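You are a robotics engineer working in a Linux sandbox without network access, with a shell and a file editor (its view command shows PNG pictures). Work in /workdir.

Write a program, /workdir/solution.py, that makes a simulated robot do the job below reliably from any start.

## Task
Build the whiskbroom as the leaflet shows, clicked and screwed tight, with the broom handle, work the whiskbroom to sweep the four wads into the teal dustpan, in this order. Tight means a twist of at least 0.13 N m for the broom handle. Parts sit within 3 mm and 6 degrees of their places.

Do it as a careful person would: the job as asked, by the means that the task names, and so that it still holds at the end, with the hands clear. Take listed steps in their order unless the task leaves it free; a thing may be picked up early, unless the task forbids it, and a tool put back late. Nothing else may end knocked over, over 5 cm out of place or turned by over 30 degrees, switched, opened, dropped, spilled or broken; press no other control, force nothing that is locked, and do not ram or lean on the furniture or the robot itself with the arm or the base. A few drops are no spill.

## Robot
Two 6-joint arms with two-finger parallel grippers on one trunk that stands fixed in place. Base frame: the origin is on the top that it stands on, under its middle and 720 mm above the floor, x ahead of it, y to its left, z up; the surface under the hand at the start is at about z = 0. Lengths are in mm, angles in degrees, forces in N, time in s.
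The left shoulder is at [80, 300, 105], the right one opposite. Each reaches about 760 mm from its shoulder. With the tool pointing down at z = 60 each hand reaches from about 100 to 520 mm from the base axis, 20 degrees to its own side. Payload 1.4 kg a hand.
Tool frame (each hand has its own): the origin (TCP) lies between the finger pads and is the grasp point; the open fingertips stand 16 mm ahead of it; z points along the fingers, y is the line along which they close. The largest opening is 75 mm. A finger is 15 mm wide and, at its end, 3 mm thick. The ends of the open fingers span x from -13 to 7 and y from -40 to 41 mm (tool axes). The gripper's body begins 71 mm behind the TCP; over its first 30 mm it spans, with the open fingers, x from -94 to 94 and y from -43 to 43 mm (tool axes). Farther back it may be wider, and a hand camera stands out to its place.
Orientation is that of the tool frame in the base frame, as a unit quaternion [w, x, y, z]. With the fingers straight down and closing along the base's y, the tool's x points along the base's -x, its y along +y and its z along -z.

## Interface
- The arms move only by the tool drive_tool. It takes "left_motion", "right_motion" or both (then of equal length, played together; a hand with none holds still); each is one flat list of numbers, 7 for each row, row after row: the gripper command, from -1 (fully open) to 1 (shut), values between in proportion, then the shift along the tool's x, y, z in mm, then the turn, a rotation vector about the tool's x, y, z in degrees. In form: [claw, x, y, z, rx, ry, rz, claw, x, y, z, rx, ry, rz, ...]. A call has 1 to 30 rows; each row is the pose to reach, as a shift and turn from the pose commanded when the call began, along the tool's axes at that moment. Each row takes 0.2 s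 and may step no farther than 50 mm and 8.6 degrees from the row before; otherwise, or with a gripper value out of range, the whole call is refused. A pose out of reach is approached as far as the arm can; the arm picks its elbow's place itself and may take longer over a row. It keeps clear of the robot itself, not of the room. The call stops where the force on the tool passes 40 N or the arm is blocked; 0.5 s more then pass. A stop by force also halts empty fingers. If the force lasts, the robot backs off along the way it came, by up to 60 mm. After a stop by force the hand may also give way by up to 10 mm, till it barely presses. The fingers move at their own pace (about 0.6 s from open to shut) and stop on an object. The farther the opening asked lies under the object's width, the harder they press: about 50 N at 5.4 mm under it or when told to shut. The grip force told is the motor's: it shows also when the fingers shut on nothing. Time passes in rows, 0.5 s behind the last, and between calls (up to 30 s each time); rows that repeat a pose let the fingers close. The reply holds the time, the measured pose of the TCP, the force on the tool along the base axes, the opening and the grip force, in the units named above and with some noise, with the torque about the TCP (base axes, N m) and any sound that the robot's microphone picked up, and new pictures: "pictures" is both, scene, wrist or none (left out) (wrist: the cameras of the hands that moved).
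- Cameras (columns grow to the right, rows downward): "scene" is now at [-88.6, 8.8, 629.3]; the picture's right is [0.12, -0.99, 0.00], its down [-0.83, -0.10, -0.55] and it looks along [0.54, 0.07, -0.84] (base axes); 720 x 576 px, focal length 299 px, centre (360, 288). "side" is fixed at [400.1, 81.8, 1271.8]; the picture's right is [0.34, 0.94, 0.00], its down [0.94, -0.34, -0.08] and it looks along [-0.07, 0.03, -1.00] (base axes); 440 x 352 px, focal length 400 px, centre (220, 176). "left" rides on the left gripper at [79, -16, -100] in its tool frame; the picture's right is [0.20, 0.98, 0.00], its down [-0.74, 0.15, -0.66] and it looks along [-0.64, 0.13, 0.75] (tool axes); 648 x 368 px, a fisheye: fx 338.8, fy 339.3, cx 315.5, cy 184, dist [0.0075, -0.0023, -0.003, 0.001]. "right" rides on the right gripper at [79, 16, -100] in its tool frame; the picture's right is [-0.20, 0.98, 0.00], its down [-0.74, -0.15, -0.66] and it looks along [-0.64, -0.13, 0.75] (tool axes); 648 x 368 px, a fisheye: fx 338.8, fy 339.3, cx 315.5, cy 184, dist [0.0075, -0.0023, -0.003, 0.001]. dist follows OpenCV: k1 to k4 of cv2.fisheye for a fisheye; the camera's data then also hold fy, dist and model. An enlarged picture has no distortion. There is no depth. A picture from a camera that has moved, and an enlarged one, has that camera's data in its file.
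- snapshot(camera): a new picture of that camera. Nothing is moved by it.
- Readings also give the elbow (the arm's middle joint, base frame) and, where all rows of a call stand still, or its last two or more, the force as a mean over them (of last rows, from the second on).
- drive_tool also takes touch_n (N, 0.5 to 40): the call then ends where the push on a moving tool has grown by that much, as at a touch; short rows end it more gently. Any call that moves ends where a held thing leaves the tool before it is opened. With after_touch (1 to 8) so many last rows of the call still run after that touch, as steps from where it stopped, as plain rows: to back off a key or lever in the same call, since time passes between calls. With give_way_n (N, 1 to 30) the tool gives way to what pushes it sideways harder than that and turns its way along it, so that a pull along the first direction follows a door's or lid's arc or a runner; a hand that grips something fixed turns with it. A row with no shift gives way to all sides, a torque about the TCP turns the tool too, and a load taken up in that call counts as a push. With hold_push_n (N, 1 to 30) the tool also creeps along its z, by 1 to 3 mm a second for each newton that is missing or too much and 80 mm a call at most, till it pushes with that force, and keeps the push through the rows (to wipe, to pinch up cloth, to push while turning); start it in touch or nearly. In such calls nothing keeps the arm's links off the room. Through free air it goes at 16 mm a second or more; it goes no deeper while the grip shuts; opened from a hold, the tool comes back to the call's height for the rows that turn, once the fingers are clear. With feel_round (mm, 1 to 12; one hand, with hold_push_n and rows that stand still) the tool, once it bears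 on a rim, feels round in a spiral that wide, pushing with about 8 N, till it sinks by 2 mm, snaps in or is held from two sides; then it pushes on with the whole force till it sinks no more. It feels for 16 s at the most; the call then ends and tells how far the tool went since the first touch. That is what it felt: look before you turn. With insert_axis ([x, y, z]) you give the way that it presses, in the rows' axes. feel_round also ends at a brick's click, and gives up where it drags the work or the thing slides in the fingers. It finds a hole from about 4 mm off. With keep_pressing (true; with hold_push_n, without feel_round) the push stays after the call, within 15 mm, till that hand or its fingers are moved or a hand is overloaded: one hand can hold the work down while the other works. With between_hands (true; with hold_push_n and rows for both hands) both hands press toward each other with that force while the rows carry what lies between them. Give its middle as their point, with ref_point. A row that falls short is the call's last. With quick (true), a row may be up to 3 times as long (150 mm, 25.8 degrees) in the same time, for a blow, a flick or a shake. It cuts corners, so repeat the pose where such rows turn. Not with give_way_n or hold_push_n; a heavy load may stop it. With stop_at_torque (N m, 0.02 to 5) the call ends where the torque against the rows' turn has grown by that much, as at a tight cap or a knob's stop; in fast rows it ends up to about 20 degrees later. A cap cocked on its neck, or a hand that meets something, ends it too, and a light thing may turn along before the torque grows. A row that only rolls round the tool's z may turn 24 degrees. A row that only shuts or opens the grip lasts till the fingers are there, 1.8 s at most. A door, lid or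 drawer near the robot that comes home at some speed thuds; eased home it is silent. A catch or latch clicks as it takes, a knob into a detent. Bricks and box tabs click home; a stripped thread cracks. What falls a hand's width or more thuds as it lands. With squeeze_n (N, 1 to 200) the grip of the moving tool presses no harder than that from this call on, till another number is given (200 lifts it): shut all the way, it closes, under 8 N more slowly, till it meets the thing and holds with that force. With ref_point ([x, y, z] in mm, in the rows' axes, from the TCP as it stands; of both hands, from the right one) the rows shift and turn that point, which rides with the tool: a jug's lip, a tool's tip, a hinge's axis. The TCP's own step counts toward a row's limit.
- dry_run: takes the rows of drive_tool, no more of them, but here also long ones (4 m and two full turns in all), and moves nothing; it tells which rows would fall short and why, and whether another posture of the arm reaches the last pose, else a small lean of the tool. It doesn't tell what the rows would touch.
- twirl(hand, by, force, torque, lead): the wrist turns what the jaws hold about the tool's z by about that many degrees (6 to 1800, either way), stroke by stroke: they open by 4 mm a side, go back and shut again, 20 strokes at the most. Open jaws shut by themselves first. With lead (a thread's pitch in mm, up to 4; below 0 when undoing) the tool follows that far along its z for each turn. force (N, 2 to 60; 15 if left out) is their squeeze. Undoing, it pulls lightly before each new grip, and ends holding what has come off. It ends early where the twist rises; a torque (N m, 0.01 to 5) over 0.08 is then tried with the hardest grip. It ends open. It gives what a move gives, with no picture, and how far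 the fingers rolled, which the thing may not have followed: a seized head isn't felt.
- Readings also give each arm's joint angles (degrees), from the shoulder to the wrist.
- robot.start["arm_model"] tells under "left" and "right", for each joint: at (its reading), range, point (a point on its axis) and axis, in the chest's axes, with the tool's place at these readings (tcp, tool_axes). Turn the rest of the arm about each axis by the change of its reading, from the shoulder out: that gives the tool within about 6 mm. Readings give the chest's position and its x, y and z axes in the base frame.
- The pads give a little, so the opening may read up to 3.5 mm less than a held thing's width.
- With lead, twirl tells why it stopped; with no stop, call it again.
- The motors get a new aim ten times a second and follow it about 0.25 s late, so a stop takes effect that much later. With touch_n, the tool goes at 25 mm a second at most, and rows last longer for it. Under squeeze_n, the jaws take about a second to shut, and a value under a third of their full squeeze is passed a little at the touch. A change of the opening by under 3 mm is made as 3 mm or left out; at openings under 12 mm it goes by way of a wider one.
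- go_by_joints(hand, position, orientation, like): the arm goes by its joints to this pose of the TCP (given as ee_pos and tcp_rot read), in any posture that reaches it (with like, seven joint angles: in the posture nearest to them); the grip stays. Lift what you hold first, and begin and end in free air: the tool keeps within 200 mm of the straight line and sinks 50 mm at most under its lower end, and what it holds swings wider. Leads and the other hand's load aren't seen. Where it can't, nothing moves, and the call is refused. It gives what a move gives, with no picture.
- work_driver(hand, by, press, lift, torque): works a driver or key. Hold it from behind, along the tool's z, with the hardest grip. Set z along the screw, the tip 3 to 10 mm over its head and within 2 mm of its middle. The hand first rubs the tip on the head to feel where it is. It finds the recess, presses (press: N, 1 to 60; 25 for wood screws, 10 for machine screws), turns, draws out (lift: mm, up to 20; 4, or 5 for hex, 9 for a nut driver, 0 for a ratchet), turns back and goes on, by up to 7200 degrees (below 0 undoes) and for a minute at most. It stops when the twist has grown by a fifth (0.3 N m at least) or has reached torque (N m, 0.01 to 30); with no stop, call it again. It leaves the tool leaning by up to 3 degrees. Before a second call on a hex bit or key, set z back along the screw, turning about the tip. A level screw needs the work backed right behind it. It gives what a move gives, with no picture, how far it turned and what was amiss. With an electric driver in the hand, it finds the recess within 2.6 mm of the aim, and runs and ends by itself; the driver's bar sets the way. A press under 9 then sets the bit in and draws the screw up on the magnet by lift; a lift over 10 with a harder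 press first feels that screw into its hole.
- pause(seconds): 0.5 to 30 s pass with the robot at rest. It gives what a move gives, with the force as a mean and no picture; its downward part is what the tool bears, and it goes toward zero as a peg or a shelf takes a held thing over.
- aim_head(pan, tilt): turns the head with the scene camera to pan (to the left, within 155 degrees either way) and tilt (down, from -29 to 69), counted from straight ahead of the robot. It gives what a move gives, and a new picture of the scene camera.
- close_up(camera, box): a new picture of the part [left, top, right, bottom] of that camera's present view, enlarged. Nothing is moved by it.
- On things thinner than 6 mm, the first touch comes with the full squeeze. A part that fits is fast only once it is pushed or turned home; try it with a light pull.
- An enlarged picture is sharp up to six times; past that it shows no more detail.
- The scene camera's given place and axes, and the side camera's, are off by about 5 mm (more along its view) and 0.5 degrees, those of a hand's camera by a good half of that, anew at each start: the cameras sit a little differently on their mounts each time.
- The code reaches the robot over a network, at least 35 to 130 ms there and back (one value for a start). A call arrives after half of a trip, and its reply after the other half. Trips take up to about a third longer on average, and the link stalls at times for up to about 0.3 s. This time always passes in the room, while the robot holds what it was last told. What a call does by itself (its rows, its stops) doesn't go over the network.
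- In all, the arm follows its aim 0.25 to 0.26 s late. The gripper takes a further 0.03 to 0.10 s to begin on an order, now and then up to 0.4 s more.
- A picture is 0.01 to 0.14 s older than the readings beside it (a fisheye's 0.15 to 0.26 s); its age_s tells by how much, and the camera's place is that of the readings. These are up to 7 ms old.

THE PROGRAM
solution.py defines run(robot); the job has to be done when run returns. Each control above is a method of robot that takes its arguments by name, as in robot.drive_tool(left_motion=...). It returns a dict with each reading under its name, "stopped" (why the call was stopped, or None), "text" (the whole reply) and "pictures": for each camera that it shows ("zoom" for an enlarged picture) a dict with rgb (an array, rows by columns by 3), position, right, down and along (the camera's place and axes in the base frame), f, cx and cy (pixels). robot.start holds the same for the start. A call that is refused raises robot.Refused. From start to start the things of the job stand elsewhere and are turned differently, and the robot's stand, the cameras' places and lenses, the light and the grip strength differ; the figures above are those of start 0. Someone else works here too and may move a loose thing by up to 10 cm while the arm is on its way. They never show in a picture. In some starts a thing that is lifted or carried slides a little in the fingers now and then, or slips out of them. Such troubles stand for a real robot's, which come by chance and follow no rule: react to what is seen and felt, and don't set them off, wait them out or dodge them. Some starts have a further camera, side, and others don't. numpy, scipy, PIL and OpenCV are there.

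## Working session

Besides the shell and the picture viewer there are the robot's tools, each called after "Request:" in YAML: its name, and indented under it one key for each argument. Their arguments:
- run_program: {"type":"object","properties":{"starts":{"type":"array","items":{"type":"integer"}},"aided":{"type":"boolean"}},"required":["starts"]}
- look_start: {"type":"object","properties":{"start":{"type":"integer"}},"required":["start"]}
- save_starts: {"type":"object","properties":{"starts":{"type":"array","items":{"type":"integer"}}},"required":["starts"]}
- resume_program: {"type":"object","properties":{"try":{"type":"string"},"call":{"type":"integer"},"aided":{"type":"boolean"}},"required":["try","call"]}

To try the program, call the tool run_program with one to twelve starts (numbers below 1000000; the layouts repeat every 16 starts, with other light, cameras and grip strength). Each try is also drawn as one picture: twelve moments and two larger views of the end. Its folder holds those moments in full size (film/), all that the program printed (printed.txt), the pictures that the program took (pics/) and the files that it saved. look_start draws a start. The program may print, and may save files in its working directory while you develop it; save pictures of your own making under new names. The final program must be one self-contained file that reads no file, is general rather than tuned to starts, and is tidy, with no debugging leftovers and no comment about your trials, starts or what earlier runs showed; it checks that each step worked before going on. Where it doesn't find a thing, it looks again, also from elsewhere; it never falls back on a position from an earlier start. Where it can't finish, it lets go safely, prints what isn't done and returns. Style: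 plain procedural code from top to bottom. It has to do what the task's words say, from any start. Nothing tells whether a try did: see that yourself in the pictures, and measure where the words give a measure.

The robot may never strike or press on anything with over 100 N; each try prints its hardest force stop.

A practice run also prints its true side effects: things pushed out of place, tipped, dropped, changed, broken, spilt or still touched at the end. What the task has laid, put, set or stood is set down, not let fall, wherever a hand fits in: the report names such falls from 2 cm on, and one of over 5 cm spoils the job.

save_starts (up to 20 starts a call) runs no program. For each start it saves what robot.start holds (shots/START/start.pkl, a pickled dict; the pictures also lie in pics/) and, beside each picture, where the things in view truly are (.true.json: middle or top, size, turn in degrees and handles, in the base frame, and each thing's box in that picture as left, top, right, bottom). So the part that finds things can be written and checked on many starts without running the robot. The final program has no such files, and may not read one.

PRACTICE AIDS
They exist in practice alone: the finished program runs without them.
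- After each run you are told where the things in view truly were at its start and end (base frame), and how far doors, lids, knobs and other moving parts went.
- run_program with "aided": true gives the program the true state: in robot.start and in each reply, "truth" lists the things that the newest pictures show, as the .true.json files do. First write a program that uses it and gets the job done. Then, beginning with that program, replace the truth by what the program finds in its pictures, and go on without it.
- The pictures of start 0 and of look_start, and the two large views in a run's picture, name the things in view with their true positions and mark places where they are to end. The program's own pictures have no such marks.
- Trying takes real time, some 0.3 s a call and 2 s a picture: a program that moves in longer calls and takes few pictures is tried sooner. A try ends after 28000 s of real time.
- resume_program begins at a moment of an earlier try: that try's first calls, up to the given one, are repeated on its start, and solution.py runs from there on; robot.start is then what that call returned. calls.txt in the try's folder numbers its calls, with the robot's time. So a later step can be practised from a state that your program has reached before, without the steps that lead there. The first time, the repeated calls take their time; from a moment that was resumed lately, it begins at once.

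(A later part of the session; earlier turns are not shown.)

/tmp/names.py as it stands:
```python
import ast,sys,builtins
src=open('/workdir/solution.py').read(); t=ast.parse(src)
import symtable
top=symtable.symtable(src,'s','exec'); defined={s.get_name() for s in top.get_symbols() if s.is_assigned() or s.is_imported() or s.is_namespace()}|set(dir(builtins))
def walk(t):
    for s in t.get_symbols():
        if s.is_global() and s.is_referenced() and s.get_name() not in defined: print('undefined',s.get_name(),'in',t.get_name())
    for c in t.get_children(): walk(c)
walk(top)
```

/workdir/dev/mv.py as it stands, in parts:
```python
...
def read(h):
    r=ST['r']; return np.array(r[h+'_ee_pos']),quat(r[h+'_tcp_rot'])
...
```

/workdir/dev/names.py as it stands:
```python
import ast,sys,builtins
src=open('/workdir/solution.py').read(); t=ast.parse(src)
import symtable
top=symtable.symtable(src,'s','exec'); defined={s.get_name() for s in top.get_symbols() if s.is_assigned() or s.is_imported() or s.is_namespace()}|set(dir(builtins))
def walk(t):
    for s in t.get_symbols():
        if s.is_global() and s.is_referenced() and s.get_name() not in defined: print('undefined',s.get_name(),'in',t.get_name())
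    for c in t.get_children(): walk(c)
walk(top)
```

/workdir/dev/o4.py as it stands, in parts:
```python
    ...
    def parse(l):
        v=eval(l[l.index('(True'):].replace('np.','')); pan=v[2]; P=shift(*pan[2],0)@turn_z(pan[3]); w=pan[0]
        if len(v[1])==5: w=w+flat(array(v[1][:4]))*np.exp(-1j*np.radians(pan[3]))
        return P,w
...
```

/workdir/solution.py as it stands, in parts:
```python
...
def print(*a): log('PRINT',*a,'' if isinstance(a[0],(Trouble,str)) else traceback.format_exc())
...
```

```bash
cd /workdir; cat src/10_math.py src/30_shapes.py
```

```text
"""Build the whiskbroom in its jig and sweep the wads into the dustpan.

Lengths are in mm and angles in degrees. A pose is a 4 x 4 matrix. All places are
kept in the kit's frame: its origin is on the table under the middle of the jig,
x points away from the robot, y along the bristle bar to the left, and z up.
Each arm learns where it truly is in that frame from its own camera's pictures.
"""
import math

import cv2
import numpy as np
from scipy.ndimage import minimum_filter1d
from scipy.optimize import least_squares
from scipy.spatial import ConvexHull
from scipy.spatial.distance import cdist


class Trouble(Exception):
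    """A step could not be done; the message says which."""


class NoView(Trouble):
    """A camera could not be brought to where it sees a place."""


# What ends an attempt at a step: a trouble, or a calculation that breaks down on odd data.
SETBACKS = (Trouble, ArithmeticError, LookupError, ValueError)


# ---------------------------------------------------------------- poses

UP = np.array([0.0, 0.0, 1.0])


def unit(v):
    v = np.asarray(v, float)
    return v / np.maximum(np.linalg.norm(v, axis=-1, keepdims=True), 1e-12)


def length(v):
    return float(np.linalg.norm(v))


def wrap(angle, period=360.0):
    return (angle + period / 2) % period - period / 2


def heading(v):
    return math.degrees(math.atan2(v[1], v[0]))


def angle_between(a, b):
    return math.degrees(math.acos(np.clip(unit(a) @ unit(b), -1, 1)))


def shift(x, y=None, z=None):
    pose = np.eye(4)
    pose[:3, 3] = x if y is None else (x, y, z)
    return pose


def turn(vector):
    pose = np.eye(4)
    pose[:3, :3] = cv2.Rodrigues(np.radians(np.asarray(vector, float)))[0]
    return pose


def turn_x(angle):
    return turn([angle, 0, 0])


def turn_y(angle):
    return turn([0, angle, 0])


def turn_z(angle):
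    return turn([0, 0, angle])


def turn_vector(pose):
    """The rotation vector of a pose."""
    r = pose[:3, :3]
    v = np.array([r[2, 1] - r[1, 2], r[0, 2] - r[2, 0], r[1, 0] - r[0, 1]]) / 2
    sine, cosine = length(v), (np.trace(r) - 1) / 2
    if cosine < -0.99:
        return np.degrees(cv2.Rodrigues(np.ascontiguousarray(r))[0].ravel())
    return unit(v) * math.degrees(math.atan2(sine, cosine))


def inverse(pose):
    back = np.eye(4)
    back[:3, :3] = pose[:3, :3].T
    back[:3, 3] = -pose[:3, :3].T @ pose[:3, 3]
    return back


def carry(pose, points):
    return np.asarray(points, float) @ pose[:3, :3].T + pose[:3, 3]


def nudged(pose, change):
    """The pose shifted and turned about its own origin, along the outer axes."""
    new = pose.copy()
    new[:3, :3] = turn(change[3:6])[:3, :3] @ pose[:3, :3]
    new[:3, 3] += change[:3]
    return new


def change_between(a, b):
    """The change that nudges pose a to pose b."""
    return np.r_[b[:3, 3] - a[:3, 3], turn_vector(b[:3, :3] @ a[:3, :3].T)]


def frame(origin, z, x):
    """The pose with this origin and z axis whose x axis is nearest to x."""
    pose = shift(origin)
    pose[:3, 2] = unit(z)
    pose[:3, 1] = unit(np.cross(z, x))
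    pose[:3, 0] = np.cross(pose[:3, 1], pose[:3, 2])
    return pose


def leaning(point, toward, lean):
    """A tool pose with level jaws that leans from straight down toward a heading.

    With a lean above zero the camera is on the lower side.
    """
    return shift(point) @ turn_z(toward) @ turn_y(180 - lean)


# ---------------------------------------------------------------- shapes
# A solid is a convex body: its corners, its planes and its edges with the two faces at each.


def solid(corners):
    corners = np.asarray(corners, float)
    hull = ConvexHull(corners)
    edges, faces = [], []
    for i, triangle in enumerate(hull.simplices):
        for k, j in enumerate(hull.neighbors[i]):
            if j > i and hull.equations[i, :3] @ hull.equations[j, :3] < 0.9999:
                edges.append(corners[np.delete(triangle, k)])
                faces.append(hull.equations[[i, j], :3])
    return {"corners": corners[hull.vertices], "planes": np.unique(hull.equations.round(5), axis=0),
            "edges": np.array(edges), "faces": np.array(faces)}


def block(xs, ys, zs):
    return solid([(x, y, z) for x in xs for y in ys for z in zs])


def box(half_x, half_y, z0, z1, x=0.0, y=0.0):
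    return block((x - half_x, x + half_x), (y - half_y, y + half_y), (z0, z1))


def circle(radius, z, sides=24):
    a = np.arange(sides) * 2 * np.pi / sides
    return np.c_[radius * np.cos(a), radius * np.sin(a), np.full(sides, z)]


def drum(*rings, sides=24):
    """A round solid through rings given as (radius, z)."""
    return solid(np.vstack([circle(radius, z, sides) for radius, z in rings]))


def outline(points):
    """The edges of a closed polygon."""
    points = np.asarray(points, float)
    return np.stack([points, np.roll(points, -1, 0)], 1)


def rectangle(half_x, half_y, z, x=0.0, y=0.0):
    return outline([(x + a * half_x, y + b * half_y, z) for a, b in ((-1, -1), (1, -1), (1, 1), (-1, 1))])


def placed_planes(shape, pose):
    """The planes of each solid of a shape that stands at a pose."""
    out = []
    for body in shape:
        normals = body["planes"][:, :3] @ pose[:3, :3].T
        out.append(np.c_[normals, body["planes"][:, 3] - normals @ pose[:3, 3]])
    return out


def ray_span(planes, origin, rays):
    """How far along each ray it enters and leaves a solid."""
    slope = rays @ planes[:, :3].T
    slope[np.abs(slope) < 1e-9] = 1e-9
    t = -(planes[:, :3] @ origin + planes[:, 3]) / slope
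    return np.where(slope < 0, t, -1e9).max(1), np.where(slope > 0, t, 1e9).min(1)


def hidden(solids, eye, points, depth=0.7):
    """Which points lie behind one of the solids as seen from the eye."""
    far = np.linalg.norm(points - eye, axis=1)
    rays = (points - eye) / far[:, None]
    out = np.zeros(len(points), bool)
    for planes in solids:
        enter, leave = ray_span(planes, eye, rays)
        out |= np.minimum(leave, far) - np.maximum(enter, 0) > depth
    return out


def gaps(solids, points):
    """About how far each point is from the nearest of the solids; below zero inside one."""
    firsts = np.cumsum([0] + [len(planes) for planes in solids[:-1]])
    planes = np.vstack(solids)
    return np.maximum.reduceat(points @ planes[:, :3].T + planes[:, 3], firsts, axis=1).min(1)


def finger_shape(width, side, pad=0.0):
    """One finger in the tool's frame: a plate that is given by x, thickness and z of its corners."""
    pieces = (((6.5, 3, 15.5), (-6.5, 3, 15.5), (-55, 18, -38), (-55, 25, -69), (9.5, 25, -69), (8, 14, -30)),
              ((-55, 18, -38), (-94, 24, -51), (-94, 25, -69), (-55, 25, -69)))
    return [solid([(x + math.copysign(pad, x), side * (width / 2 + y), z + pad)
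                   for x, thick, z in piece for y in (-pad, thick + pad)]) for piece in pieces]


def gripper_shape(width, pad=1.5):
    return [block((-96, 9), (-46, 46), (-200, -60))] + finger_shape(width, 1, pad) + finger_shape(width, -1, pad)


UPPER_ARM = box(32, 32, 0, 264)
FOREARM = box(30, 30, 0, 270, x=-60)
WRIST = box(62, 33, 28, 107, x=-30)

# The kit.
MAT_TOP = 9.3
BAR_TOP = 101.0
HOLDER_TOP = 41.3
SLOTS = [25.5 * (i - 2.5) for i in range(6)]
HOLDERS = [(x, y) for x in (-150, -40) for y in (155, 215, 275)]
MAT = box(119.8, 299.6, 0, MAT_TOP, x=-90.1)
POSTS = [box(23.8, 8.85, MAT_TOP, 97, y=y) for y in (-88.85, 88.85)]
HOLDER_BLOCKS = [box(12, 16.8, MAT_TOP, HOLDER_TOP, x, y) for x, y in HOLDERS]
BAR = [box(15, 88, 89, BAR_TOP)]
BAR_LINES = np.vstack([rectangle(15, 88, BAR_TOP)] + [rectangle(5.9, 10.85, BAR_TOP, y=y) for y in SLOTS])
GRID_LINES = np.array([[(-30.4 + 50 * i, -295, MAT_TOP), (-30.4 + 50 * i, 295, MAT_TOP)] for i in range(-3, 2)]
                      + [[(-205, 29.6 + 50 * i, MAT_TOP), (25, 29.6 + 50 * i, MAT_TOP)] for i in range(-6, 6)])
MAT_LINES = rectangle(119.8, 299.6, MAT_TOP, x=-90.1)
HANDLE_PEG = (-95, -190, MAT_TOP)
SPARE_PEG = box(8, 8, MAT_TOP, 21, -95, -265)
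LEAFLET = [solid([(x, y, z) for x, z in ((-9, 0), (183, 270), (198, 0), (198, 270)) for y in (-217, 217)])]
WALL = [block((-300, 800), (-100, 0), (0, 900))]
NEAREST_WALL = -455

# The parts, each with its origin in the middle of its underside as it stands in the broom.
TUFT = [solid(np.vstack([box(5.45, 11.75, 1, 2)["corners"], box(4.75, 10.05, 70, 70.7)["corners"]])), box(5.8, 10.7, 70.7, 84.3),
        solid(np.vstack([box(9, 12.2, 84.3, 95.5)["corners"], box(7.5, 10.7, 96, 97)["corners"]]))]
SHOULDER = [solid([(x, side * y, z) for x in (-15, 15) for side in (-1, 1)
                   for y, z in ((83, 0), (83, 16), (69, 26.5), (16, 47.7))]),
            drum((12, 47.7), (12, 54)), drum((5, 54), (5, 74.8), (3.8, 76), sides=12)]
COLLAR = [drum((14.5, 0), (14.5, 12))]
HANDLE = [drum((10.5, 0), (10.5, 59.8)), drum((8.5, 59.8), (8.5, 113.7), (7.25, 115))]
SLEEVE = [drum((12.6, 0), (12.6, 47))]
RING = shift(0, 0, 19) @ turn_y(90)
CAP = [drum((12.5, 0), (12.5, 11.5), (10.5, 13.5)),
       {**solid(carry(RING, drum((6.8, -1.75), (7.75, 0), (6.8, 1.75), sides=16)["corners"])), "ring": True}]
BRISTLE_REACH = 76.0
BROOM_IN_JIG = shift(0, 0, 16.7)
BROOM = [solid(body["corners"] + (0, 0, seat - 16.7)) for shape, seat in (
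    (SHOULDER[:2], 101), (BAR, 0), ([box(6, BRISTLE_REACH, 0.7, 72.3)], 16.7), (COLLAR, 155), (HANDLE[:1], 167.5),
    (SLEEVE, 227.3), (CAP[:1], 274.7), ([drum((7.75, 13.5), (7.75, 26.7), sides=8)], 274.7)) for body in shape]

# The dustpan has its origin under the middle of its back wall and its mouth toward x.
LIP, CREST, PAN_INSIDE = 130.0, 87.0, 91.5
PAN_HANDLE = shift(0, 0, 41) @ turn_y(-84.3)
PAN = [block((-2, CREST), (-94, 94), (0, 3)),
       solid([(x, y, z) for x, z in ((LIP, 0), (CREST, 0), (CREST, 7.6)) for y in (-94, 94)]),
       block((-2.2, 0.3), (-94, 94), (0, 48)),
       *(solid([(x, side * y, z) for x, z in ((-2, 0), (-2, 48), (49, 48), (119, 3), (119, 0)) for y in (PAN_INSIDE, 94)])
         for side in (-1, 1)),
       solid(carry(PAN_HANDLE, drum((9.5, 0), (11.5, 40), (10.5, 116), (5, 128), sides=12)["corners"]))]
WAD = [drum((8, 0), (15, 8), (15, 19), (8, 27), sides=8)]


def holes(radius, *heights):
    return np.vstack([outline(circle(radius, z, 16)) for z in heights])


def part(shape, colours, lines=np.zeros((0, 2, 3)), lying=()):
    """What a thing looks like: its solids with their colours, further lines on it, and how it may rest."""
    corners = np.vstack([body["corners"] for body in shape])
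    bulk = np.vstack([body["corners"] for body in shape if "ring" not in body])
    centre = (bulk.min(0) + bulk.max(0)) / 2
    rests = [tip @ shift(-centre) for tip in [np.eye(4), *lying]]
    return {"shape": shape, "colours": colours, "lines": lines, "centre": centre,
            "radius": np.linalg.norm(corners - centre, axis=1).max(),
            "rests": [shift(0, 0, -carry(rest, corners)[:, 2].min()) @ rest for rest in rests]}


TUFTS = [f"tuft {i + 1}" for i in range(6)]
WADS = [f"{colour} wad" for colour in ("amber", "red", "purple", "green")]
PARTS = {"bar": part(BAR, ["orange"], BAR_LINES[4:]),
         "shoulder": part(SHOULDER, ["orange"] * 3, rectangle(10.7, 78, 0), [turn_y(90)]),
         "collar": part(COLLAR, ["teal"], holes(5.8, 0, 12), [turn_y(90)]),
         "handle": part(HANDLE, ["white"] * 2, lying=[turn_y(91)]),
         "sleeve": part(SLEEVE, ["black"], holes(9.1, 0, 47), [turn_y(90)]),
         "cap": part(CAP, ["teal"] * 2, holes(9.1, 0),
                     [turn_y(tip) @ turn_z(spin) for tip in (90, 124) for spin in (0, 45, 90, 135)]),
         **{name: part(TUFT, ["brown", "black", "black"], lying=[turn_y(88), turn_x(90)]) for name in TUFTS},
         "broom": part(BROOM, ["orange"] * 3 + ["brown", "teal", "white", "black", "teal", "teal"],
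                       lying=[turn_y(90), turn_y(-90)]),
         "dustpan": part(PAN, ["teal", "slate"] + ["teal"] * 4),
         **{name: part(WAD, name.split()[:1]) for name in WADS}}
```

```bash
cd /workdir; cat src/40_see.py
```

```text
# ---------------------------------------------------------------- pictures

# Spaces that the arms keep out of until they have been looked at.
UNSEEN = ("parts' space", "leaflet's space", "dustpan's space", "cloth's space", "edge's space", "work space")


def call(control, **arguments):
    """Use one of the robot's controls and keep its readings."""
    try:
        reply = getattr(world["robot"], control)(**arguments)
    except world["robot"].Refused as refusal:
        raise Trouble(f"the robot refused: {refusal}") from None
    if "left_ee_pos" in reply:
        world["reading"] = reply
    world["heard"] += str(reply.get("heard", ""))
    return reply


def hand_solids(hand):
    """The solids of an arm with its gripper and of what it holds, by name."""
    poses = true_links(hand, read_joints(hand))
    solids = {hand: placed_planes(gripper_shape(opening(hand)), tool_now(hand))
              + placed_planes([UPPER_ARM], poses[1]) + placed_planes([FOREARM], poses[2]) + placed_planes([WRIST], poses[3])}
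    if "held" in arms[hand]:
        name, in_tool = arms[hand]["held"]
        solids[name] = placed_planes(PARTS[name]["shape"], tool_now(hand) @ in_tool)
    return solids


def take_picture(hand, target=None, radius=0.0):
    """An enlarged picture by a hand's camera of a ball round the target, or a wide one."""
    arm = arms[hand]
    state = arm_state(hand)
    tool = tool_in_state(hand, state, arm["calibration"])
    camera = tool @ camera_mount(hand, arm["calibration"])
    window = [60, 0, 570, 200]
    if target is not None:
        focal, centre, (height, width) = arm["lens"]
        seen = carry(inverse(camera), target)
        off_axis = math.atan2(length(seen[:2]), seen[2])
        u, v = unit(seen[:2]) * off_axis * focal + centre
        half = np.clip(math.atan2(radius, length(seen)) * focal + max(0, 8 - v), 40, 300)
        u, v = np.clip(u, half, width - half), np.clip(v, 8, height - 8)
        tall = min(half, v, height - v)
        window = [int(round(x)) for x in (u - half, v - tall, u + half, v + tall)]
    shot = call("close_up", camera=hand, box=window)["pictures"]["zoom"]
    view = {"hand": hand, "state": state, "camera": camera, "opening": opening(hand), "rgb": shot["rgb"],
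            "f": shot["f"], "centre": np.array([shot["cx"], shot["cy"]]),
            "size": np.array(shot["rgb"].shape[1::-1])}
    view["log"] = np.log(cv2.GaussianBlur(shot["rgb"].astype(np.float32), (0, 0), 0.8) + 20)
    view["hands"] = {**hand_solids("left"), **hand_solids("right")}
    return view


def project(view, points, camera=None):
    seen = carry(inverse(view["camera"] if camera is None else camera), points)
    return seen[..., :2] / np.maximum(seen[..., 2:], 1e-3) * view["f"] + view["centre"]


def rays_through(view, pixels):
    return unit(np.c_[(pixels - view["centre"]) / view["f"], np.ones(len(pixels))] @ view["camera"][:3, :3].T)


def in_picture(view, pixels, border=0):
    return ((pixels > border) & (pixels < view["size"] - border)).all(-1)


def sample(image, pixels):
    """The image's values at pixels given in an array of any shape."""
    flat = pixels.reshape(-1, 2) - 0.5
    grid = np.zeros((len(flat) // 1000 + 1, 1000, 2), np.float32)
    grid.reshape(-1, 2)[:len(flat)] = flat
    values = cv2.remap(image, grid[..., 0], grid[..., 1], cv2.INTER_LINEAR, borderMode=cv2.BORDER_REPLICATE)
    return values.reshape((-1,) + image.shape[2:])[:len(flat)].reshape(pixels.shape[:-1] + image.shape[2:])


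def own_gripper(view):
    """The solids of the gripper that carries the view's camera."""
    mount = camera_mount(view["hand"], arms[view["hand"]]["calibration"])
    return placed_planes(gripper_shape(view["opening"]), view["camera"] @ inverse(mount))


def tones(view):
    """The logarithms of red over green, green over blue and brightness, all against the grey mat."""
    if "tones" not in view:
        smooth = np.log(cv2.GaussianBlur(view["rgb"].astype(np.float32), (0, 0), 1.0) + 4) - arms[view["hand"]]["grey"]
        view["tones"] = (smooth @ np.array([[1, 0, 1 / 3], [-1, 1, 1 / 3], [0, -1, 1 / 3]])).astype(np.float32)
    return view["tones"]


def edge_profiles(view, lines, screens, reach, thin, bristly):
    """How strong an edge, or a thin bright line, is up to reach pixels to both sides of lines in space.

    Bristles are striped, so the lines that are marked as bristly go by the brown on their left.
    Gives the points on the lines that can be seen, their pixels, the directions across the
    lines, the steps along these directions and the strength at each step.
    """
    eye = view["camera"][:3, 3]
    spans = lines[:, 1] - lines[:, 0]
    in_pixels = (np.linalg.norm(np.cross(spans, unit(lines.mean(1) - eye)), axis=1) * view["f"]
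                 / np.linalg.norm(lines.mean(1) - eye, axis=1))
    counts = np.clip(in_pixels / 14, 1, 80).astype(int)
    which = np.repeat(np.arange(len(lines)), counts)
    part = np.concatenate([(np.arange(n) + 0.5) / n for n in counts])
    points = lines[which, 0] + spans[which] * part[:, None]
    pixels = project(view, points)
    keep = in_picture(view, pixels, 8) & (in_pixels[which] > 1.5)
    keep[keep] = ~hidden(screens, eye, points[keep])
    which, points, pixels = which[keep], points[keep], pixels[keep]
    along = unit(project(view, points + 0.5 * unit(spans[which])) - pixels)
    across = along[:, ::-1] * (1, -1)
    wide = 1 + int(thin and view["f"] > 600) + int(thin and view["f"] > 1200)
    steps = np.arange(-reach - 3 * wide, reach + 3.01 * wide, 0.5)
    strip = along * np.minimum(7, 0.35 * in_pixels[which])[:, None]
    spots = (pixels[:, None, None] + across[:, None, None] * steps[:, None, None]
             + strip[:, None, None] * np.linspace(-1, 1, 9)[:, None])
    profile = sample(view["log"], spots).mean(2)
    middle = np.arange(6 * wide, len(steps) - 6 * wide)
    if thin:
        grey = profile.mean(2)
        strength = grey[:, middle] - np.maximum(grey[:, middle - 5 * wide], grey[:, middle + 5 * wide])
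    else:
        strength = np.linalg.norm(profile[:, middle + 2] - profile[:, middle - 2], axis=2)
    if np.any(bristly):
        some = bristly[which]
        brown = sample(tones(view), spots[some])[..., :2].sum(3).clip(0.1, 0.85).mean(2)
        strength[some] = (0.25 * strength[some] + brown[:, middle + 2] - brown[:, middle - 2]).clip(0)
    return points, pixels, across, steps[middle], strength


def find_edges(view, lines, screens, reach, thin=False, together=False, bristly=False):
    """Find the edges that belong to lines in space; together, they must agree on one shift in the picture.

    Gives for each find the point on its line, the pixel found and the direction of the
    search, and the number of places that were tried.
    """
    points, pixels, across, steps, strength = edge_profiles(view, lines, screens, reach, thin, bristly)
    rows = np.arange(len(points))
    favour = 1 - 0.4 * (steps / reach) ** 2
    if together and len(points):
        blur = max(1.0, reach / 12)
        votes = cv2.GaussianBlur(cv2.dilate(np.minimum(strength, 0.2), np.ones((1, int(2 * blur) | 1))), (0, 1), 2 * blur)
        shifts = np.mgrid[-1:1:41j, -1:1:41j].reshape(2, -1).T * reach
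        shifts = shifts[np.linalg.norm(shifts, axis=1) < reach - 0.5]
        totals = votes[rows, ((shifts @ across.T + reach) * 2).astype(int)].sum(1)
        moved = across @ shifts[(totals * (1 - 0.15 * (shifts ** 2).sum(1) / reach ** 2)).argmax()]
        favour = 1 - 0.6 * ((steps - moved[:, None]) / (3 * blur)) ** 2
    best = np.clip((strength * favour).argmax(1), 1, len(steps) - 2)
    before, peak, after = (strength[rows, best + i] for i in (-1, 0, 1))
    found = steps[best] + 0.5 * np.clip(0.5 * (before - after) / np.minimum(before - 2 * peak + after, -1e-9), -1, 1)
    good = (peak >= before) & (peak >= after) & ((0.012 < peak) & (peak < 0.15) if thin else peak > 0.06)
    return points[good], (pixels + across * found[:, None])[good], across[good], len(points)


def robust_fit(misfit, size, scale, prior):
    """Gauss-Newton from zero with Cauchy weights: the solution, its misfit and its information."""
    x = np.zeros(size)
    for _ in range(4):
        error, held = misfit(x), prior(x)
        slopes = np.array([(misfit(x + d) - error) / 0.01 for d in np.eye(size) * 0.01]).T
        stiff = np.array([(prior(x + d) - held) / 0.01 for d in np.eye(size) * 0.01]).T
        weighted = slopes.T / (1 + (error / scale) ** 2)
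        information = weighted @ slopes
        x = x - np.linalg.solve(information + stiff.T @ stiff, weighted @ error + stiff.T @ held)
    return x, misfit(x), information


# ---------------------------------------------------------------- finding the kit

def warmth(view):
    """How much redder than blue each pixel is than the grey gripper, and whether it is free of the gripper."""
    smooth = cv2.GaussianBlur(view["rgb"].astype(np.float32), (0, 0), 1.5) + 4
    warm = np.log(smooth[..., 0] / smooth[..., 2])
    pixels = np.mgrid[4:view["size"][0]:8, 4:view["size"][1]:8].T.astype(float)
    eye = view["camera"][:3, 3]
    covered = hidden(own_gripper(view), eye, eye + 400 * rays_through(view, pixels.reshape(-1, 2)))
    free = cv2.resize((~covered).reshape(pixels.shape[:2]).astype(np.float32), tuple(view["size"]))
    return np.dstack([warm - np.median(warm[free < 0.1]), free])


def colour_costs(view, changes):
    """How badly the colours of the kit and the table fit the picture if its camera is nudged in these ways."""
    bodies = ([(MAT, 0.0), (box(190, 400, -10, 0, x=-110), 0.65), (BAR[0], 1.1)]
              + [(body, 0.7) for body in POSTS + HOLDER_BLOCKS]
              + [(box(6, 10, HOLDER_TOP, 84, x, y), 0.9) for x, y in HOLDERS]
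              + [(box(9, 12, 84, 106, x, y), 0.0) for x, y in HOLDERS])
    if "warmth" not in view:
        view["warmth"] = warmth(view)
    eye, axes = view["camera"][:3, 3], view["camera"][:3, :3]
    rays = rays_through(view, np.mgrid[-60:view["size"][0] + 60:6, -60:view["size"][1] + 60:6].T.reshape(-1, 2))
    depth, which = np.full(len(rays), 800.0), np.full(len(rays), -1)
    for i, (body, _) in enumerate(bodies):
        enter, leave = ray_span(body["planes"], eye, rays)
        nearer = (enter < leave) & (enter > 0) & (enter < depth)
        depth[nearer], which[nearer] = enter[nearer], i
    keep = np.random.default_rng(0).random(len(rays)) < np.select([which > 1, which >= 0], [0.4, 0.1], 0)
    points, expected = (rays * depth[:, None])[keep], np.array([colour for _, colour in bodies])[which[keep]]
    costs = []
    for batch in np.array_split(changes, len(changes) // 200 + 1):
        seen = (points - batch[:, None, :3]) @ np.array([turn(change[3:])[:3, :3] @ axes for change in batch])
        pixels = seen[..., :2] / np.maximum(seen[..., 2:], 1) * view["f"] + view["centre"]
        values = sample(view["warmth"], pixels)
        weight = values[..., 1] * in_picture(view, pixels)
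        costs.append(((weight * np.minimum(np.abs(values[..., 0] - expected), 0.4)).sum(1) + 12) / (weight.sum(1) + 40))
    return np.concatenate(costs)


def rough_fix(view, doubt):
    """Bring the view's camera near its true pose by colours; doubt is the covariance of its error."""
    chance = np.random.default_rng(0)
    for count in (3000, 1000, 600, 400, 400, 400):
        changes = chance.multivariate_normal(np.zeros(6), doubt, count)
        best = changes[np.argsort(colour_costs(view, changes))[:24]]
        view["camera"] = nudged(view["camera"], best[:8].mean(0))
        doubt = 1.3 * np.cov(best.T) + 0.05 * doubt


def fine_fix(view, reaches, doubt):
    """Fit the view's camera pose to the lines of the mat and the bar.

    doubt is how far the pose may be off beforehand. Gives the share of the expected
    lines that were found, and the information that the picture holds about the pose.
    """
    expected = view["camera"]
    stiffness = 1 / np.repeat(doubt, 3)
    bar_shows = "bar" in world["built"] and "shoulder" not in world["built"]
    edges = np.vstack([MAT_LINES, BAR_LINES]) if bar_shows else MAT_LINES
    for reach in reaches:
        screens = all_solids(UNSEEN) + own_gripper(view)
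        finds = [find_edges(view, GRID_LINES, screens, reach, thin=True), find_edges(view, edges, screens, reach)]
        points, pixels, across = (np.vstack([find[i] for find in finds]) for i in range(3))
        if len(points) < 20:
            view["camera"] = expected
            return 0.0, None
        camera = view["camera"]
        change, error, information = robust_fit(
            lambda x: ((project(view, points, nudged(camera, x)) - pixels) * across).sum(1), 6, reach / 4,
            lambda x: stiffness * change_between(expected, nudged(camera, x)))
        view["camera"] = nudged(camera, change)
    return (np.abs(error) < reach / 3).sum() / (finds[0][3] + finds[1][3]), information


def fix_on_kit(view):
    """Calibrate the view's arm further by this picture; tells whether the kit was found in it."""
    hand = view["hand"]
    known = len(arms[hand]["fixes"])
    expected, doubt = expected_camera(hand, view["state"])
    view["camera"] = expected
    if max(np.diag(doubt) / np.repeat([2.5, 0.5], 3) ** 2) > 1:
        rough_fix(view, 1.5 * doubt)
    share, information = fine_fix(view, (12, 9, 6, 4, 3, 2) if known < 4 else (8, 5, 3, 2), (8, 2))
    if not known and share > 0.3:
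        squares = np.array([(x, y, 0, 0, 0, 0) for x in (-50, 0, 50) for y in (-100, -50, 0, 50, 100)])
        view["camera"] = nudged(view["camera"], squares[colour_costs(view, squares).argmin()])
        share, information = fine_fix(view, (6, 4, 3, 2), (8, 2))
    view["share"] = share
    if share > 0.5:
        spread = np.linalg.inv(information + 1e-4 * np.eye(6)) + np.diag(np.repeat([0.35, 0.08], 3) ** 2)
        surprise = change_between(expected, view["camera"])
        if surprise @ np.linalg.solve(doubt + spread, surprise) < 70:
            arms[hand]["fixes"].append((view["state"], view["camera"], np.linalg.cholesky(np.linalg.inv(spread)).T))
            recalibrate(hand)
            return True
    view["camera"] = expected
    return False
```

```bash
cd /workdir; cat src/45_parts.py
```

```text
# ---------------------------------------------------------------- finding parts

# Bounds on the three tones of each colour.
COLOURS = {"teal": ((-3, -0.35, -2.5), (-0.28, 0.12, 1)),
           "orange": ((0.25, 0.49, -1.3), (0.52, 1.0, 0.8)),
           "brown": ((0.24, 0.48, -1.8), (0.6, 1.1, 0.25)),
           "black": ((-0.25, -0.25, -4), (0.3, 0.32, -0.62)),
           "slate": ((-0.14, -0.14, -1.8), (0.16, 0.18, -0.18)),
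           "white": ((-0.08, -0.09, 0.12), (0.15, 0.16, 2)),
           "amber": ((0.37, 0.5, -1.3), (0.72, 1.1, 0.9)),
           "red": ((0.66, -0.2, -1.6), (1.6, 0.32, 0.9)),
           "purple": ((0.1, -1.0, -1.6), (0.6, -0.28, 0.9)),
           "green": ((-1.1, 0.24, -1.6), (-0.3, 0.9, 0.9)),
           "wood": ((0.1, 0.2, -2.5), (0.6, 1.1, 1.2))}
WARM = {"orange", "brown", "amber"}
GROUND = ("table", "mat", "room", "wall", "leaflet")


def learn_grey(hand, views):
    """Note how the mat looks to the hand's camera."""
    points = np.mgrid[-200:20:10, -120:120:10, MAT_TOP:MAT_TOP + 1].reshape(3, -1).T
    samples = [np.zeros((0, 3))]
    for view in views:
        pixels = project(view, points)
        seen = in_picture(view, pixels) & ~hidden(all_solids(UNSEEN) + own_gripper(view), view["camera"][:3, 3], points)
        samples.append(sample(view["rgb"], pixels[seen]))
    arms[hand]["grey"] = np.log(np.median(np.vstack(samples), 0) + 4)


def likeness(view, colour, points):
    """From -1 to 1, how much the picture has this colour where it shows the points; 0 outside it."""
    pixels = project(view, points)
    low, high = COLOURS[colour]
    seen = sample(tones(view), pixels)
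    return np.clip((np.minimum(seen - low, high - seen) / (0.05, 0.07, 0.2)).min(-1), -1, 1) * in_picture(view, pixels)


def screens_in(view, but):
    """The solids of all things and of both hands, by name."""
    solids = {name: thing["planes"] for name, thing in world["things"].items() if name not in UNSEEN}
    return {name: planes for name, planes in {**solids, **view["hands"]}.items() if name not in but}


def evidence(view, name, colour, points):
    """How much the picture speaks for a part at the points, given that known things may be in the way."""
    values = likeness(view, colour, points)
    eye = view["camera"][:3, 3]
    beyond = eye + unit(points - eye) * (np.linalg.norm(points - eye, axis=1)[:, None] + 400)
    for other, planes in screens_in(view, GROUND + (name,)).items():
        alike = (WARM if colour in WARM else {colour}) & set(
            PARTS[other]["colours"] if other in PARTS else ["black", "slate"] * (other in SIDE))
        doubtful = np.flatnonzero(values != 0 if alike else values < 0)
        values[doubtful[hidden(planes, eye, beyond[doubtful])]] = 0
    return values


def ground_level(points):
    """The height of the table, the mat or a holder under points."""
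    flat = np.asarray(points)[..., :2]
    tops = [(body["corners"].min(0), body["corners"].max(0)) for body in [MAT] + HOLDER_BLOCKS]
    return np.max([high[2] * ((flat > low[:2]) & (flat < high[:2])).all(-1) for low, high in tops], 0)


def middle_of(name, pose):
    return carry(pose, PARTS[name]["centre"])


def likely_places(name, views, centre, radius):
    """A few places on the table or the mat round a centre where the pictures agree on the part's colour."""
    part = PARTS[name]
    grid = np.moveaxis(np.mgrid[-radius:radius:6, -radius:radius:6], 0, -1) + np.asarray(centre[:2], float)
    flat = grid.reshape(-1, 2)
    votes = np.zeros(len(flat))
    for height in {round(carry(rest, part["centre"])[2] / 8) * 8 for rest in part["rests"]}:
        points = np.c_[flat, ground_level(flat) + height]
        some = np.flatnonzero(sum(likeness(view, part["colours"][0], points) > 0 for view in views) >= min(2, len(views)))
        some = some[gaps(all_solids(UNSEEN + (name, "table", "mat")), points[some]) > 0]
        votes[some] = np.maximum(votes[some], sum(evidence(view, name, part["colours"][0], points[some]) for view in views))
    votes = cv2.GaussianBlur(votes.reshape(grid.shape[:2]), (0, 0), part["radius"] / 20).ravel()
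    places = []
    least = max(0.2, votes.max() / 4)
    while len(places) < 4 and votes.max() > least:
        places.append(flat[votes.argmax()])
        votes[np.linalg.norm(flat - places[-1], axis=1) < max(20, part["radius"] / 2)] = 0
    return places


def patches(name, views, centre):
    """Small pictures of the evidence for a part round a place, all to the same scale."""
    part = PARTS[name]
    out = []
    for view in views:
        eye = view["camera"][:3, 3]
        far = length(centre - eye)
        patch = {"camera": frame(eye, centre - eye, view["camera"][:3, 0]), "centre": np.array([40.0, 40.0]),
                 "f": 40 * far / (1.3 * part["radius"] + 10)}
        points = eye + far * rays_through(patch, np.mgrid[0:80, 0:80].T.reshape(-1, 2))
        maps = {colour: evidence(view, name, colour, points).reshape(80, 80) for colour in set(part["colours"])}
        patch["maps"] = np.array([np.zeros((80, 80))] + [maps[colour] for colour in part["colours"]])
        if max(values.max() for values in maps.values()) > 0:
            out.append(patch)
    return out


def silhouette(name, patch, pose):
    """Which of the part's solids, counted from 1, each pixel of a patch shows."""
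    labels = np.zeros((80, 80), np.uint8)
    for i, body in enumerate(PARTS[name]["shape"]):
        corners = np.clip(project(patch, carry(pose, body["corners"])), -999, 999) * 16
        cv2.fillConvexPoly(labels, cv2.convexHull(corners.astype(np.int32)), i + 1, shift=4)
    return labels


def colour_score(name, small, pose):
    return sum(np.take_along_axis(patch["maps"], silhouette(name, patch, pose)[None], 0).sum() for patch in small)


def colour_match(name, views, pose):
    """From 0 to 1, how well the part's outline at a pose matches the blots of its colour."""
    match, either = 0.0, 30.0
    for patch in patches(name, views, middle_of(name, pose)):
        labels = silhouette(name, patch, pose)
        inside = np.take_along_axis(patch["maps"], labels[None], 0)
        around = patch["maps"].max(0)[(cv2.dilate(labels, np.ones((9, 9))) > 0) & (labels == 0)]
        match, either = match + inside.clip(0).sum(), either + np.abs(inside).sum() + around.sum()
    return match / either


def climb(name, small, pose, axes):
    """Shift and turn a pose along some of the six axes for as long as the colours fit better."""
    part = PARTS[name]
    best = colour_score(name, small, pose)
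    for step in (0.24, 0.12, 0.06, 0.03, 0.015):
        better = True
        while better:
            better = False
            for change in np.vstack([np.eye(6)[axes], -np.eye(6)[axes]]) * np.repeat([part["radius"], 80], 3) * step:
                trial = nudged(pose @ shift(part["centre"]), change) @ shift(-part["centre"])
                score = colour_score(name, small, trial)
                if score > best + 0.5:
                    pose, best, better = trial, score, True
    return best, pose


def ring_lines(eye):
    """The inner and the outer outline of the cap's ring as seen from an eye in the cap's frame."""
    core = carry(RING, circle(6, 0))
    across = 1.75 * unit(np.cross(np.roll(core, 1, 0) - np.roll(core, -1, 0), eye - core))
    return np.vstack([outline(core + across), outline(core - across)])


def visible_lines(name, pose, eye):
    """The outline and the sharp edges that a part at a pose turns toward the eye, and which of them bound bristles."""
    eye = carry(inverse(pose), eye)
    lines, bristly = [PARTS[name]["lines"]], [False]
    for body, colour in zip(PARTS[name]["shape"], PARTS[name]["colours"]):
        edges = body["edges"]
        facing = ((eye - edges[:, :1]) * body["faces"]).sum(2) > 0
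        sharp = (body["faces"][:, 0] * body["faces"][:, 1]).sum(1) < 0.65
        if colour == "brown":
            edges = edges[(facing[:, 0] != facing[:, 1]) & (np.abs(edges[:, 0, 2] - edges[:, 1, 2]) > 20)]
            leftward = np.cross(eye - edges[:, 0], edges[:, 1] - edges[:, 0])
            inside_left = (leftward * (body["corners"].mean(0) - edges[:, 0])).sum(1) > 0
            lines.append(np.where(inside_left[:, None, None], edges, edges[:, ::-1]))
        else:
            lines.append(ring_lines(eye) if "ring" in body else edges[(facing[:, 0] != facing[:, 1]) | (facing[:, 0] & sharp)])
        bristly.append(colour == "brown")
    return carry(pose, np.vstack(lines)), np.repeat(bristly, [len(some) for some in lines])


def fit_edges(views, poses, about, doubt, reach, close=0.5):
    """Move parts, given as poses by name, together until their edges lie on those in the pictures.

    doubt is how far they may be off along and round the axes of the pose about, and reach
    how far to search. Gives the motion and the share of the expected edges that were found that close.
    """
    def motion(change):
        return about @ nudged(np.eye(4), change) @ inverse(about)

    change = np.zeros(6)
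    scales = [view["f"] / length(about[:3, 3] - view["camera"][:3, 3]) for view in views]
    for span in (reach, reach / 2, 2.4 * close, 1.4 * close):
        moved = {name: motion(change) @ pose for name, pose in poses.items()}
        own = [placed_planes([body], pose)[0] for name, pose in moved.items() for body in PARTS[name]["shape"] if "ring" not in body]
        finds = []
        for view, scale in zip(views, scales):
            lines, bristly = map(np.concatenate, zip(*(visible_lines(*part, view["camera"][:3, 3]) for part in moved.items())))
            screens = own + sum(screens_in(view, poses).values(), [])
            finds.append(find_edges(view, lines, screens, max(2.0, span * scale), together=span > 2.4 * close, bristly=bristly))
        count = sum(len(find[0]) for find in finds)
        if count < 8:
            return np.eye(4), 0.0
        back, noise = inverse(motion(change)), 0.3 * math.sqrt(1 + count / 20)

        def misfit(x):
            return np.concatenate([((project(view, carry(motion(change + x) @ back, points)) - pixels) * across).sum(1)
                                   / scale / noise for view, scale, (points, pixels, across, _) in zip(views, scales, finds)])

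        step, error, _ = robust_fit(misfit, 6, span / 2.5 / noise, lambda x: (change + x) / doubt)
        change = change + step
    return motion(change), (np.abs(error) * noise < close).sum() / sum(find[3] for find in finds)


def refit(name, views, pose):
    """Fit a resting part to its edges; one that stands nearly upright is taken to stand straight."""
    centre, radius = PARTS[name]["centre"], PARTS[name]["radius"]
    close = max(0.5, radius / 110)
    motion, share = fit_edges(views, {name: pose}, shift(carry(pose, centre)), np.array([9, 9, 4, 6, 6, 12.0]), 6 * close, close)
    pose = motion @ pose
    if angle_between(pose[:3, 2], UP) < max(80 / radius, 2.5):
        pose = frame(carry(pose, centre), UP, pose[:3, 0]) @ shift(-centre)
        pose[2, 3] *= name != "dustpan"
        doubt = np.array([3, 3, 0.1 if name == "dustpan" else 2, 0.1, 0.1, 8])
        motion, share = fit_edges(views, {name: pose}, shift(carry(pose, centre)), doubt, 3 * close, close)
        pose = motion @ pose
    return pose, share


def height_over_ground(name, pose):
    corners = carry(pose, np.vstack([body["corners"] for body in PARTS[name]["shape"]]))
    return (corners[:, 2] - ground_level(corners)).min()


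def best_pose(name, views, place, guesses=()):
    """The pose of a part that rests near a place, however it is turned, and how well that fits from 0 to 1."""
    part = PARTS[name]
    foot = np.r_[place[:2], ground_level(place)]
    small = patches(name, views, carry(guesses[0] if guesses else shift(foot) @ part["rests"][-1], part["centre"]))
    starts = [*guesses]
    for rest in part["rests"]:
        seeds = [shift(foot) @ turn_z(yaw) @ rest for yaw in range(0, 360, 20)]
        seeds.sort(key=lambda seed: -colour_score(name, small, seed))
        trials = sorted((climb(name, small, seed, [0, 1, 5]) for seed in seeds[:4]), key=lambda trial: -trial[0])
        starts += [start for _, pose in trials[:2] for start in (pose, climb(name, small, pose, list(range(6)))[1])]
    most = max([1] + [colour_score(name, small, start) for start in starts])

    def judged(start):
        pose, share = refit(name, views, start)
        floating = np.clip((abs(height_over_ground(name, pose)) - 2) / 25, 0, 0.4)
        if any(length(middle_of(name, pose) - middle_of(name, guess)) < 3 for guess in guesses):
            floating = 0
        return share - floating + colour_score(name, small, pose) / most, share - floating, pose

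    results = sorted(map(judged, starts), key=lambda result: -result[0])
    if name == "cap":
        results += [judged(pose @ turn_z(spin)) for _, _, pose in results[:2] for spin in range(0, 180, 15)]
    _, share, pose = max(results, key=lambda result: result[0])
    sunk = -height_over_ground(name, pose)
    return shift(0, 0, sunk * (0 < sunk < 4)) @ pose, (share + colour_match(name, views, pose)) / 2


def find_parts(names, views, centre, radius):
    """Note where the pictures show these parts; of parts with one colour, the best fits are taken first."""
    for name in names:
        world["things"].pop(name, None)
    for colour in COLOURS:
        results = []
        for name in [name for name in names if PARTS[name]["colours"][0] == colour]:
            tried = []
            for place in likely_places(name, views, centre, radius):
                if all(length(place - other) > PARTS[name]["radius"] for other in tried):
                    pose, fit = best_pose(name, views, place)
                    results.append((fit, name, pose))
                    tried += [middle_of(name, pose)[:2]] * int(fit > 0.6)
        taken = {}
        for fit, name, pose in sorted(results, key=lambda result: -result[0]):
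            if fit > 0.45 and name not in taken and all(length(middle_of(name, pose) - other) > 15 for other in taken.values()):
                taken[name] = middle_of(name, pose)
                put_part(name, pose)


def find_leaflet(views):
    """Find the leaflet, which leans back behind the jig, by its white margin against the table."""
    along = np.arange(-200, 201, 25)
    paper = [(0.72 * z, y, z) for z in (3, 15) for y in along] + [(0.72 * z, y, z) for z in (20, 35, 50) for y in (-205, 205)]
    beside = [(x, y, 0) for x in (-3, -18) for y in along] + [(0.72 * z, y, z) for z in (20, 35, 50) for y in (-216, 216)]
    signs = np.repeat([1, -1], [len(paper), len(beside)])
    chance = np.random.default_rng(0)
    mean, spread = np.array([100, -200, 0.0]), np.array([35, 50, 4.0])
    for count in (3000, 500, 300, 300):
        trials = mean + spread * chance.normal(size=(count, 3))
        points = np.array([carry(shift(x, y, 0) @ turn_z(yaw), paper + beside) for x, y, yaw in trials])
        scores = sum(likeness(view, "white", points).clip(0) @ signs for view in views)
        best = trials[np.argsort(-scores)[:12]]
        mean, spread = best.mean(0), 1.5 * best.std(0) + (0.5, 2, 0.2)
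    if scores.max() > 40:
        put_thing("leaflet", LEAFLET, shift(*mean[:2], 0) @ turn_z(mean[2]))
        world["things"].pop("leaflet's space", None)


def find_wall(views):
    """Move the wall on the right out to a little short of where the pictures show the table top to end."""
    ys = np.arange(-400, -640, -4)
    points = carry(pose_of("room"), [(x, y, 0) for y in ys for x in range(250, 451, 20)])
    wood = sum(evidence(view, "wall", "wood", points) for view in views).reshape(len(ys), -1).sum(1)
    put_thing("wall", WALL, pose_of("room") @ shift(0, min(NEAREST_WALL, ys[np.cumsum(wood).argmax()] + 28), 0))
```

```bash
cd /workdir; ./mk e10; python dev/names.py; cat src/*.py > solution.py; python -c "
import ast;ast.parse(open('solution.py').read());import solution;print('ok')"; rm -rf __pycache__; awk 'length>135' solution.py | wc -l; cp -r src v/src_047
```

```text
ok
4
```

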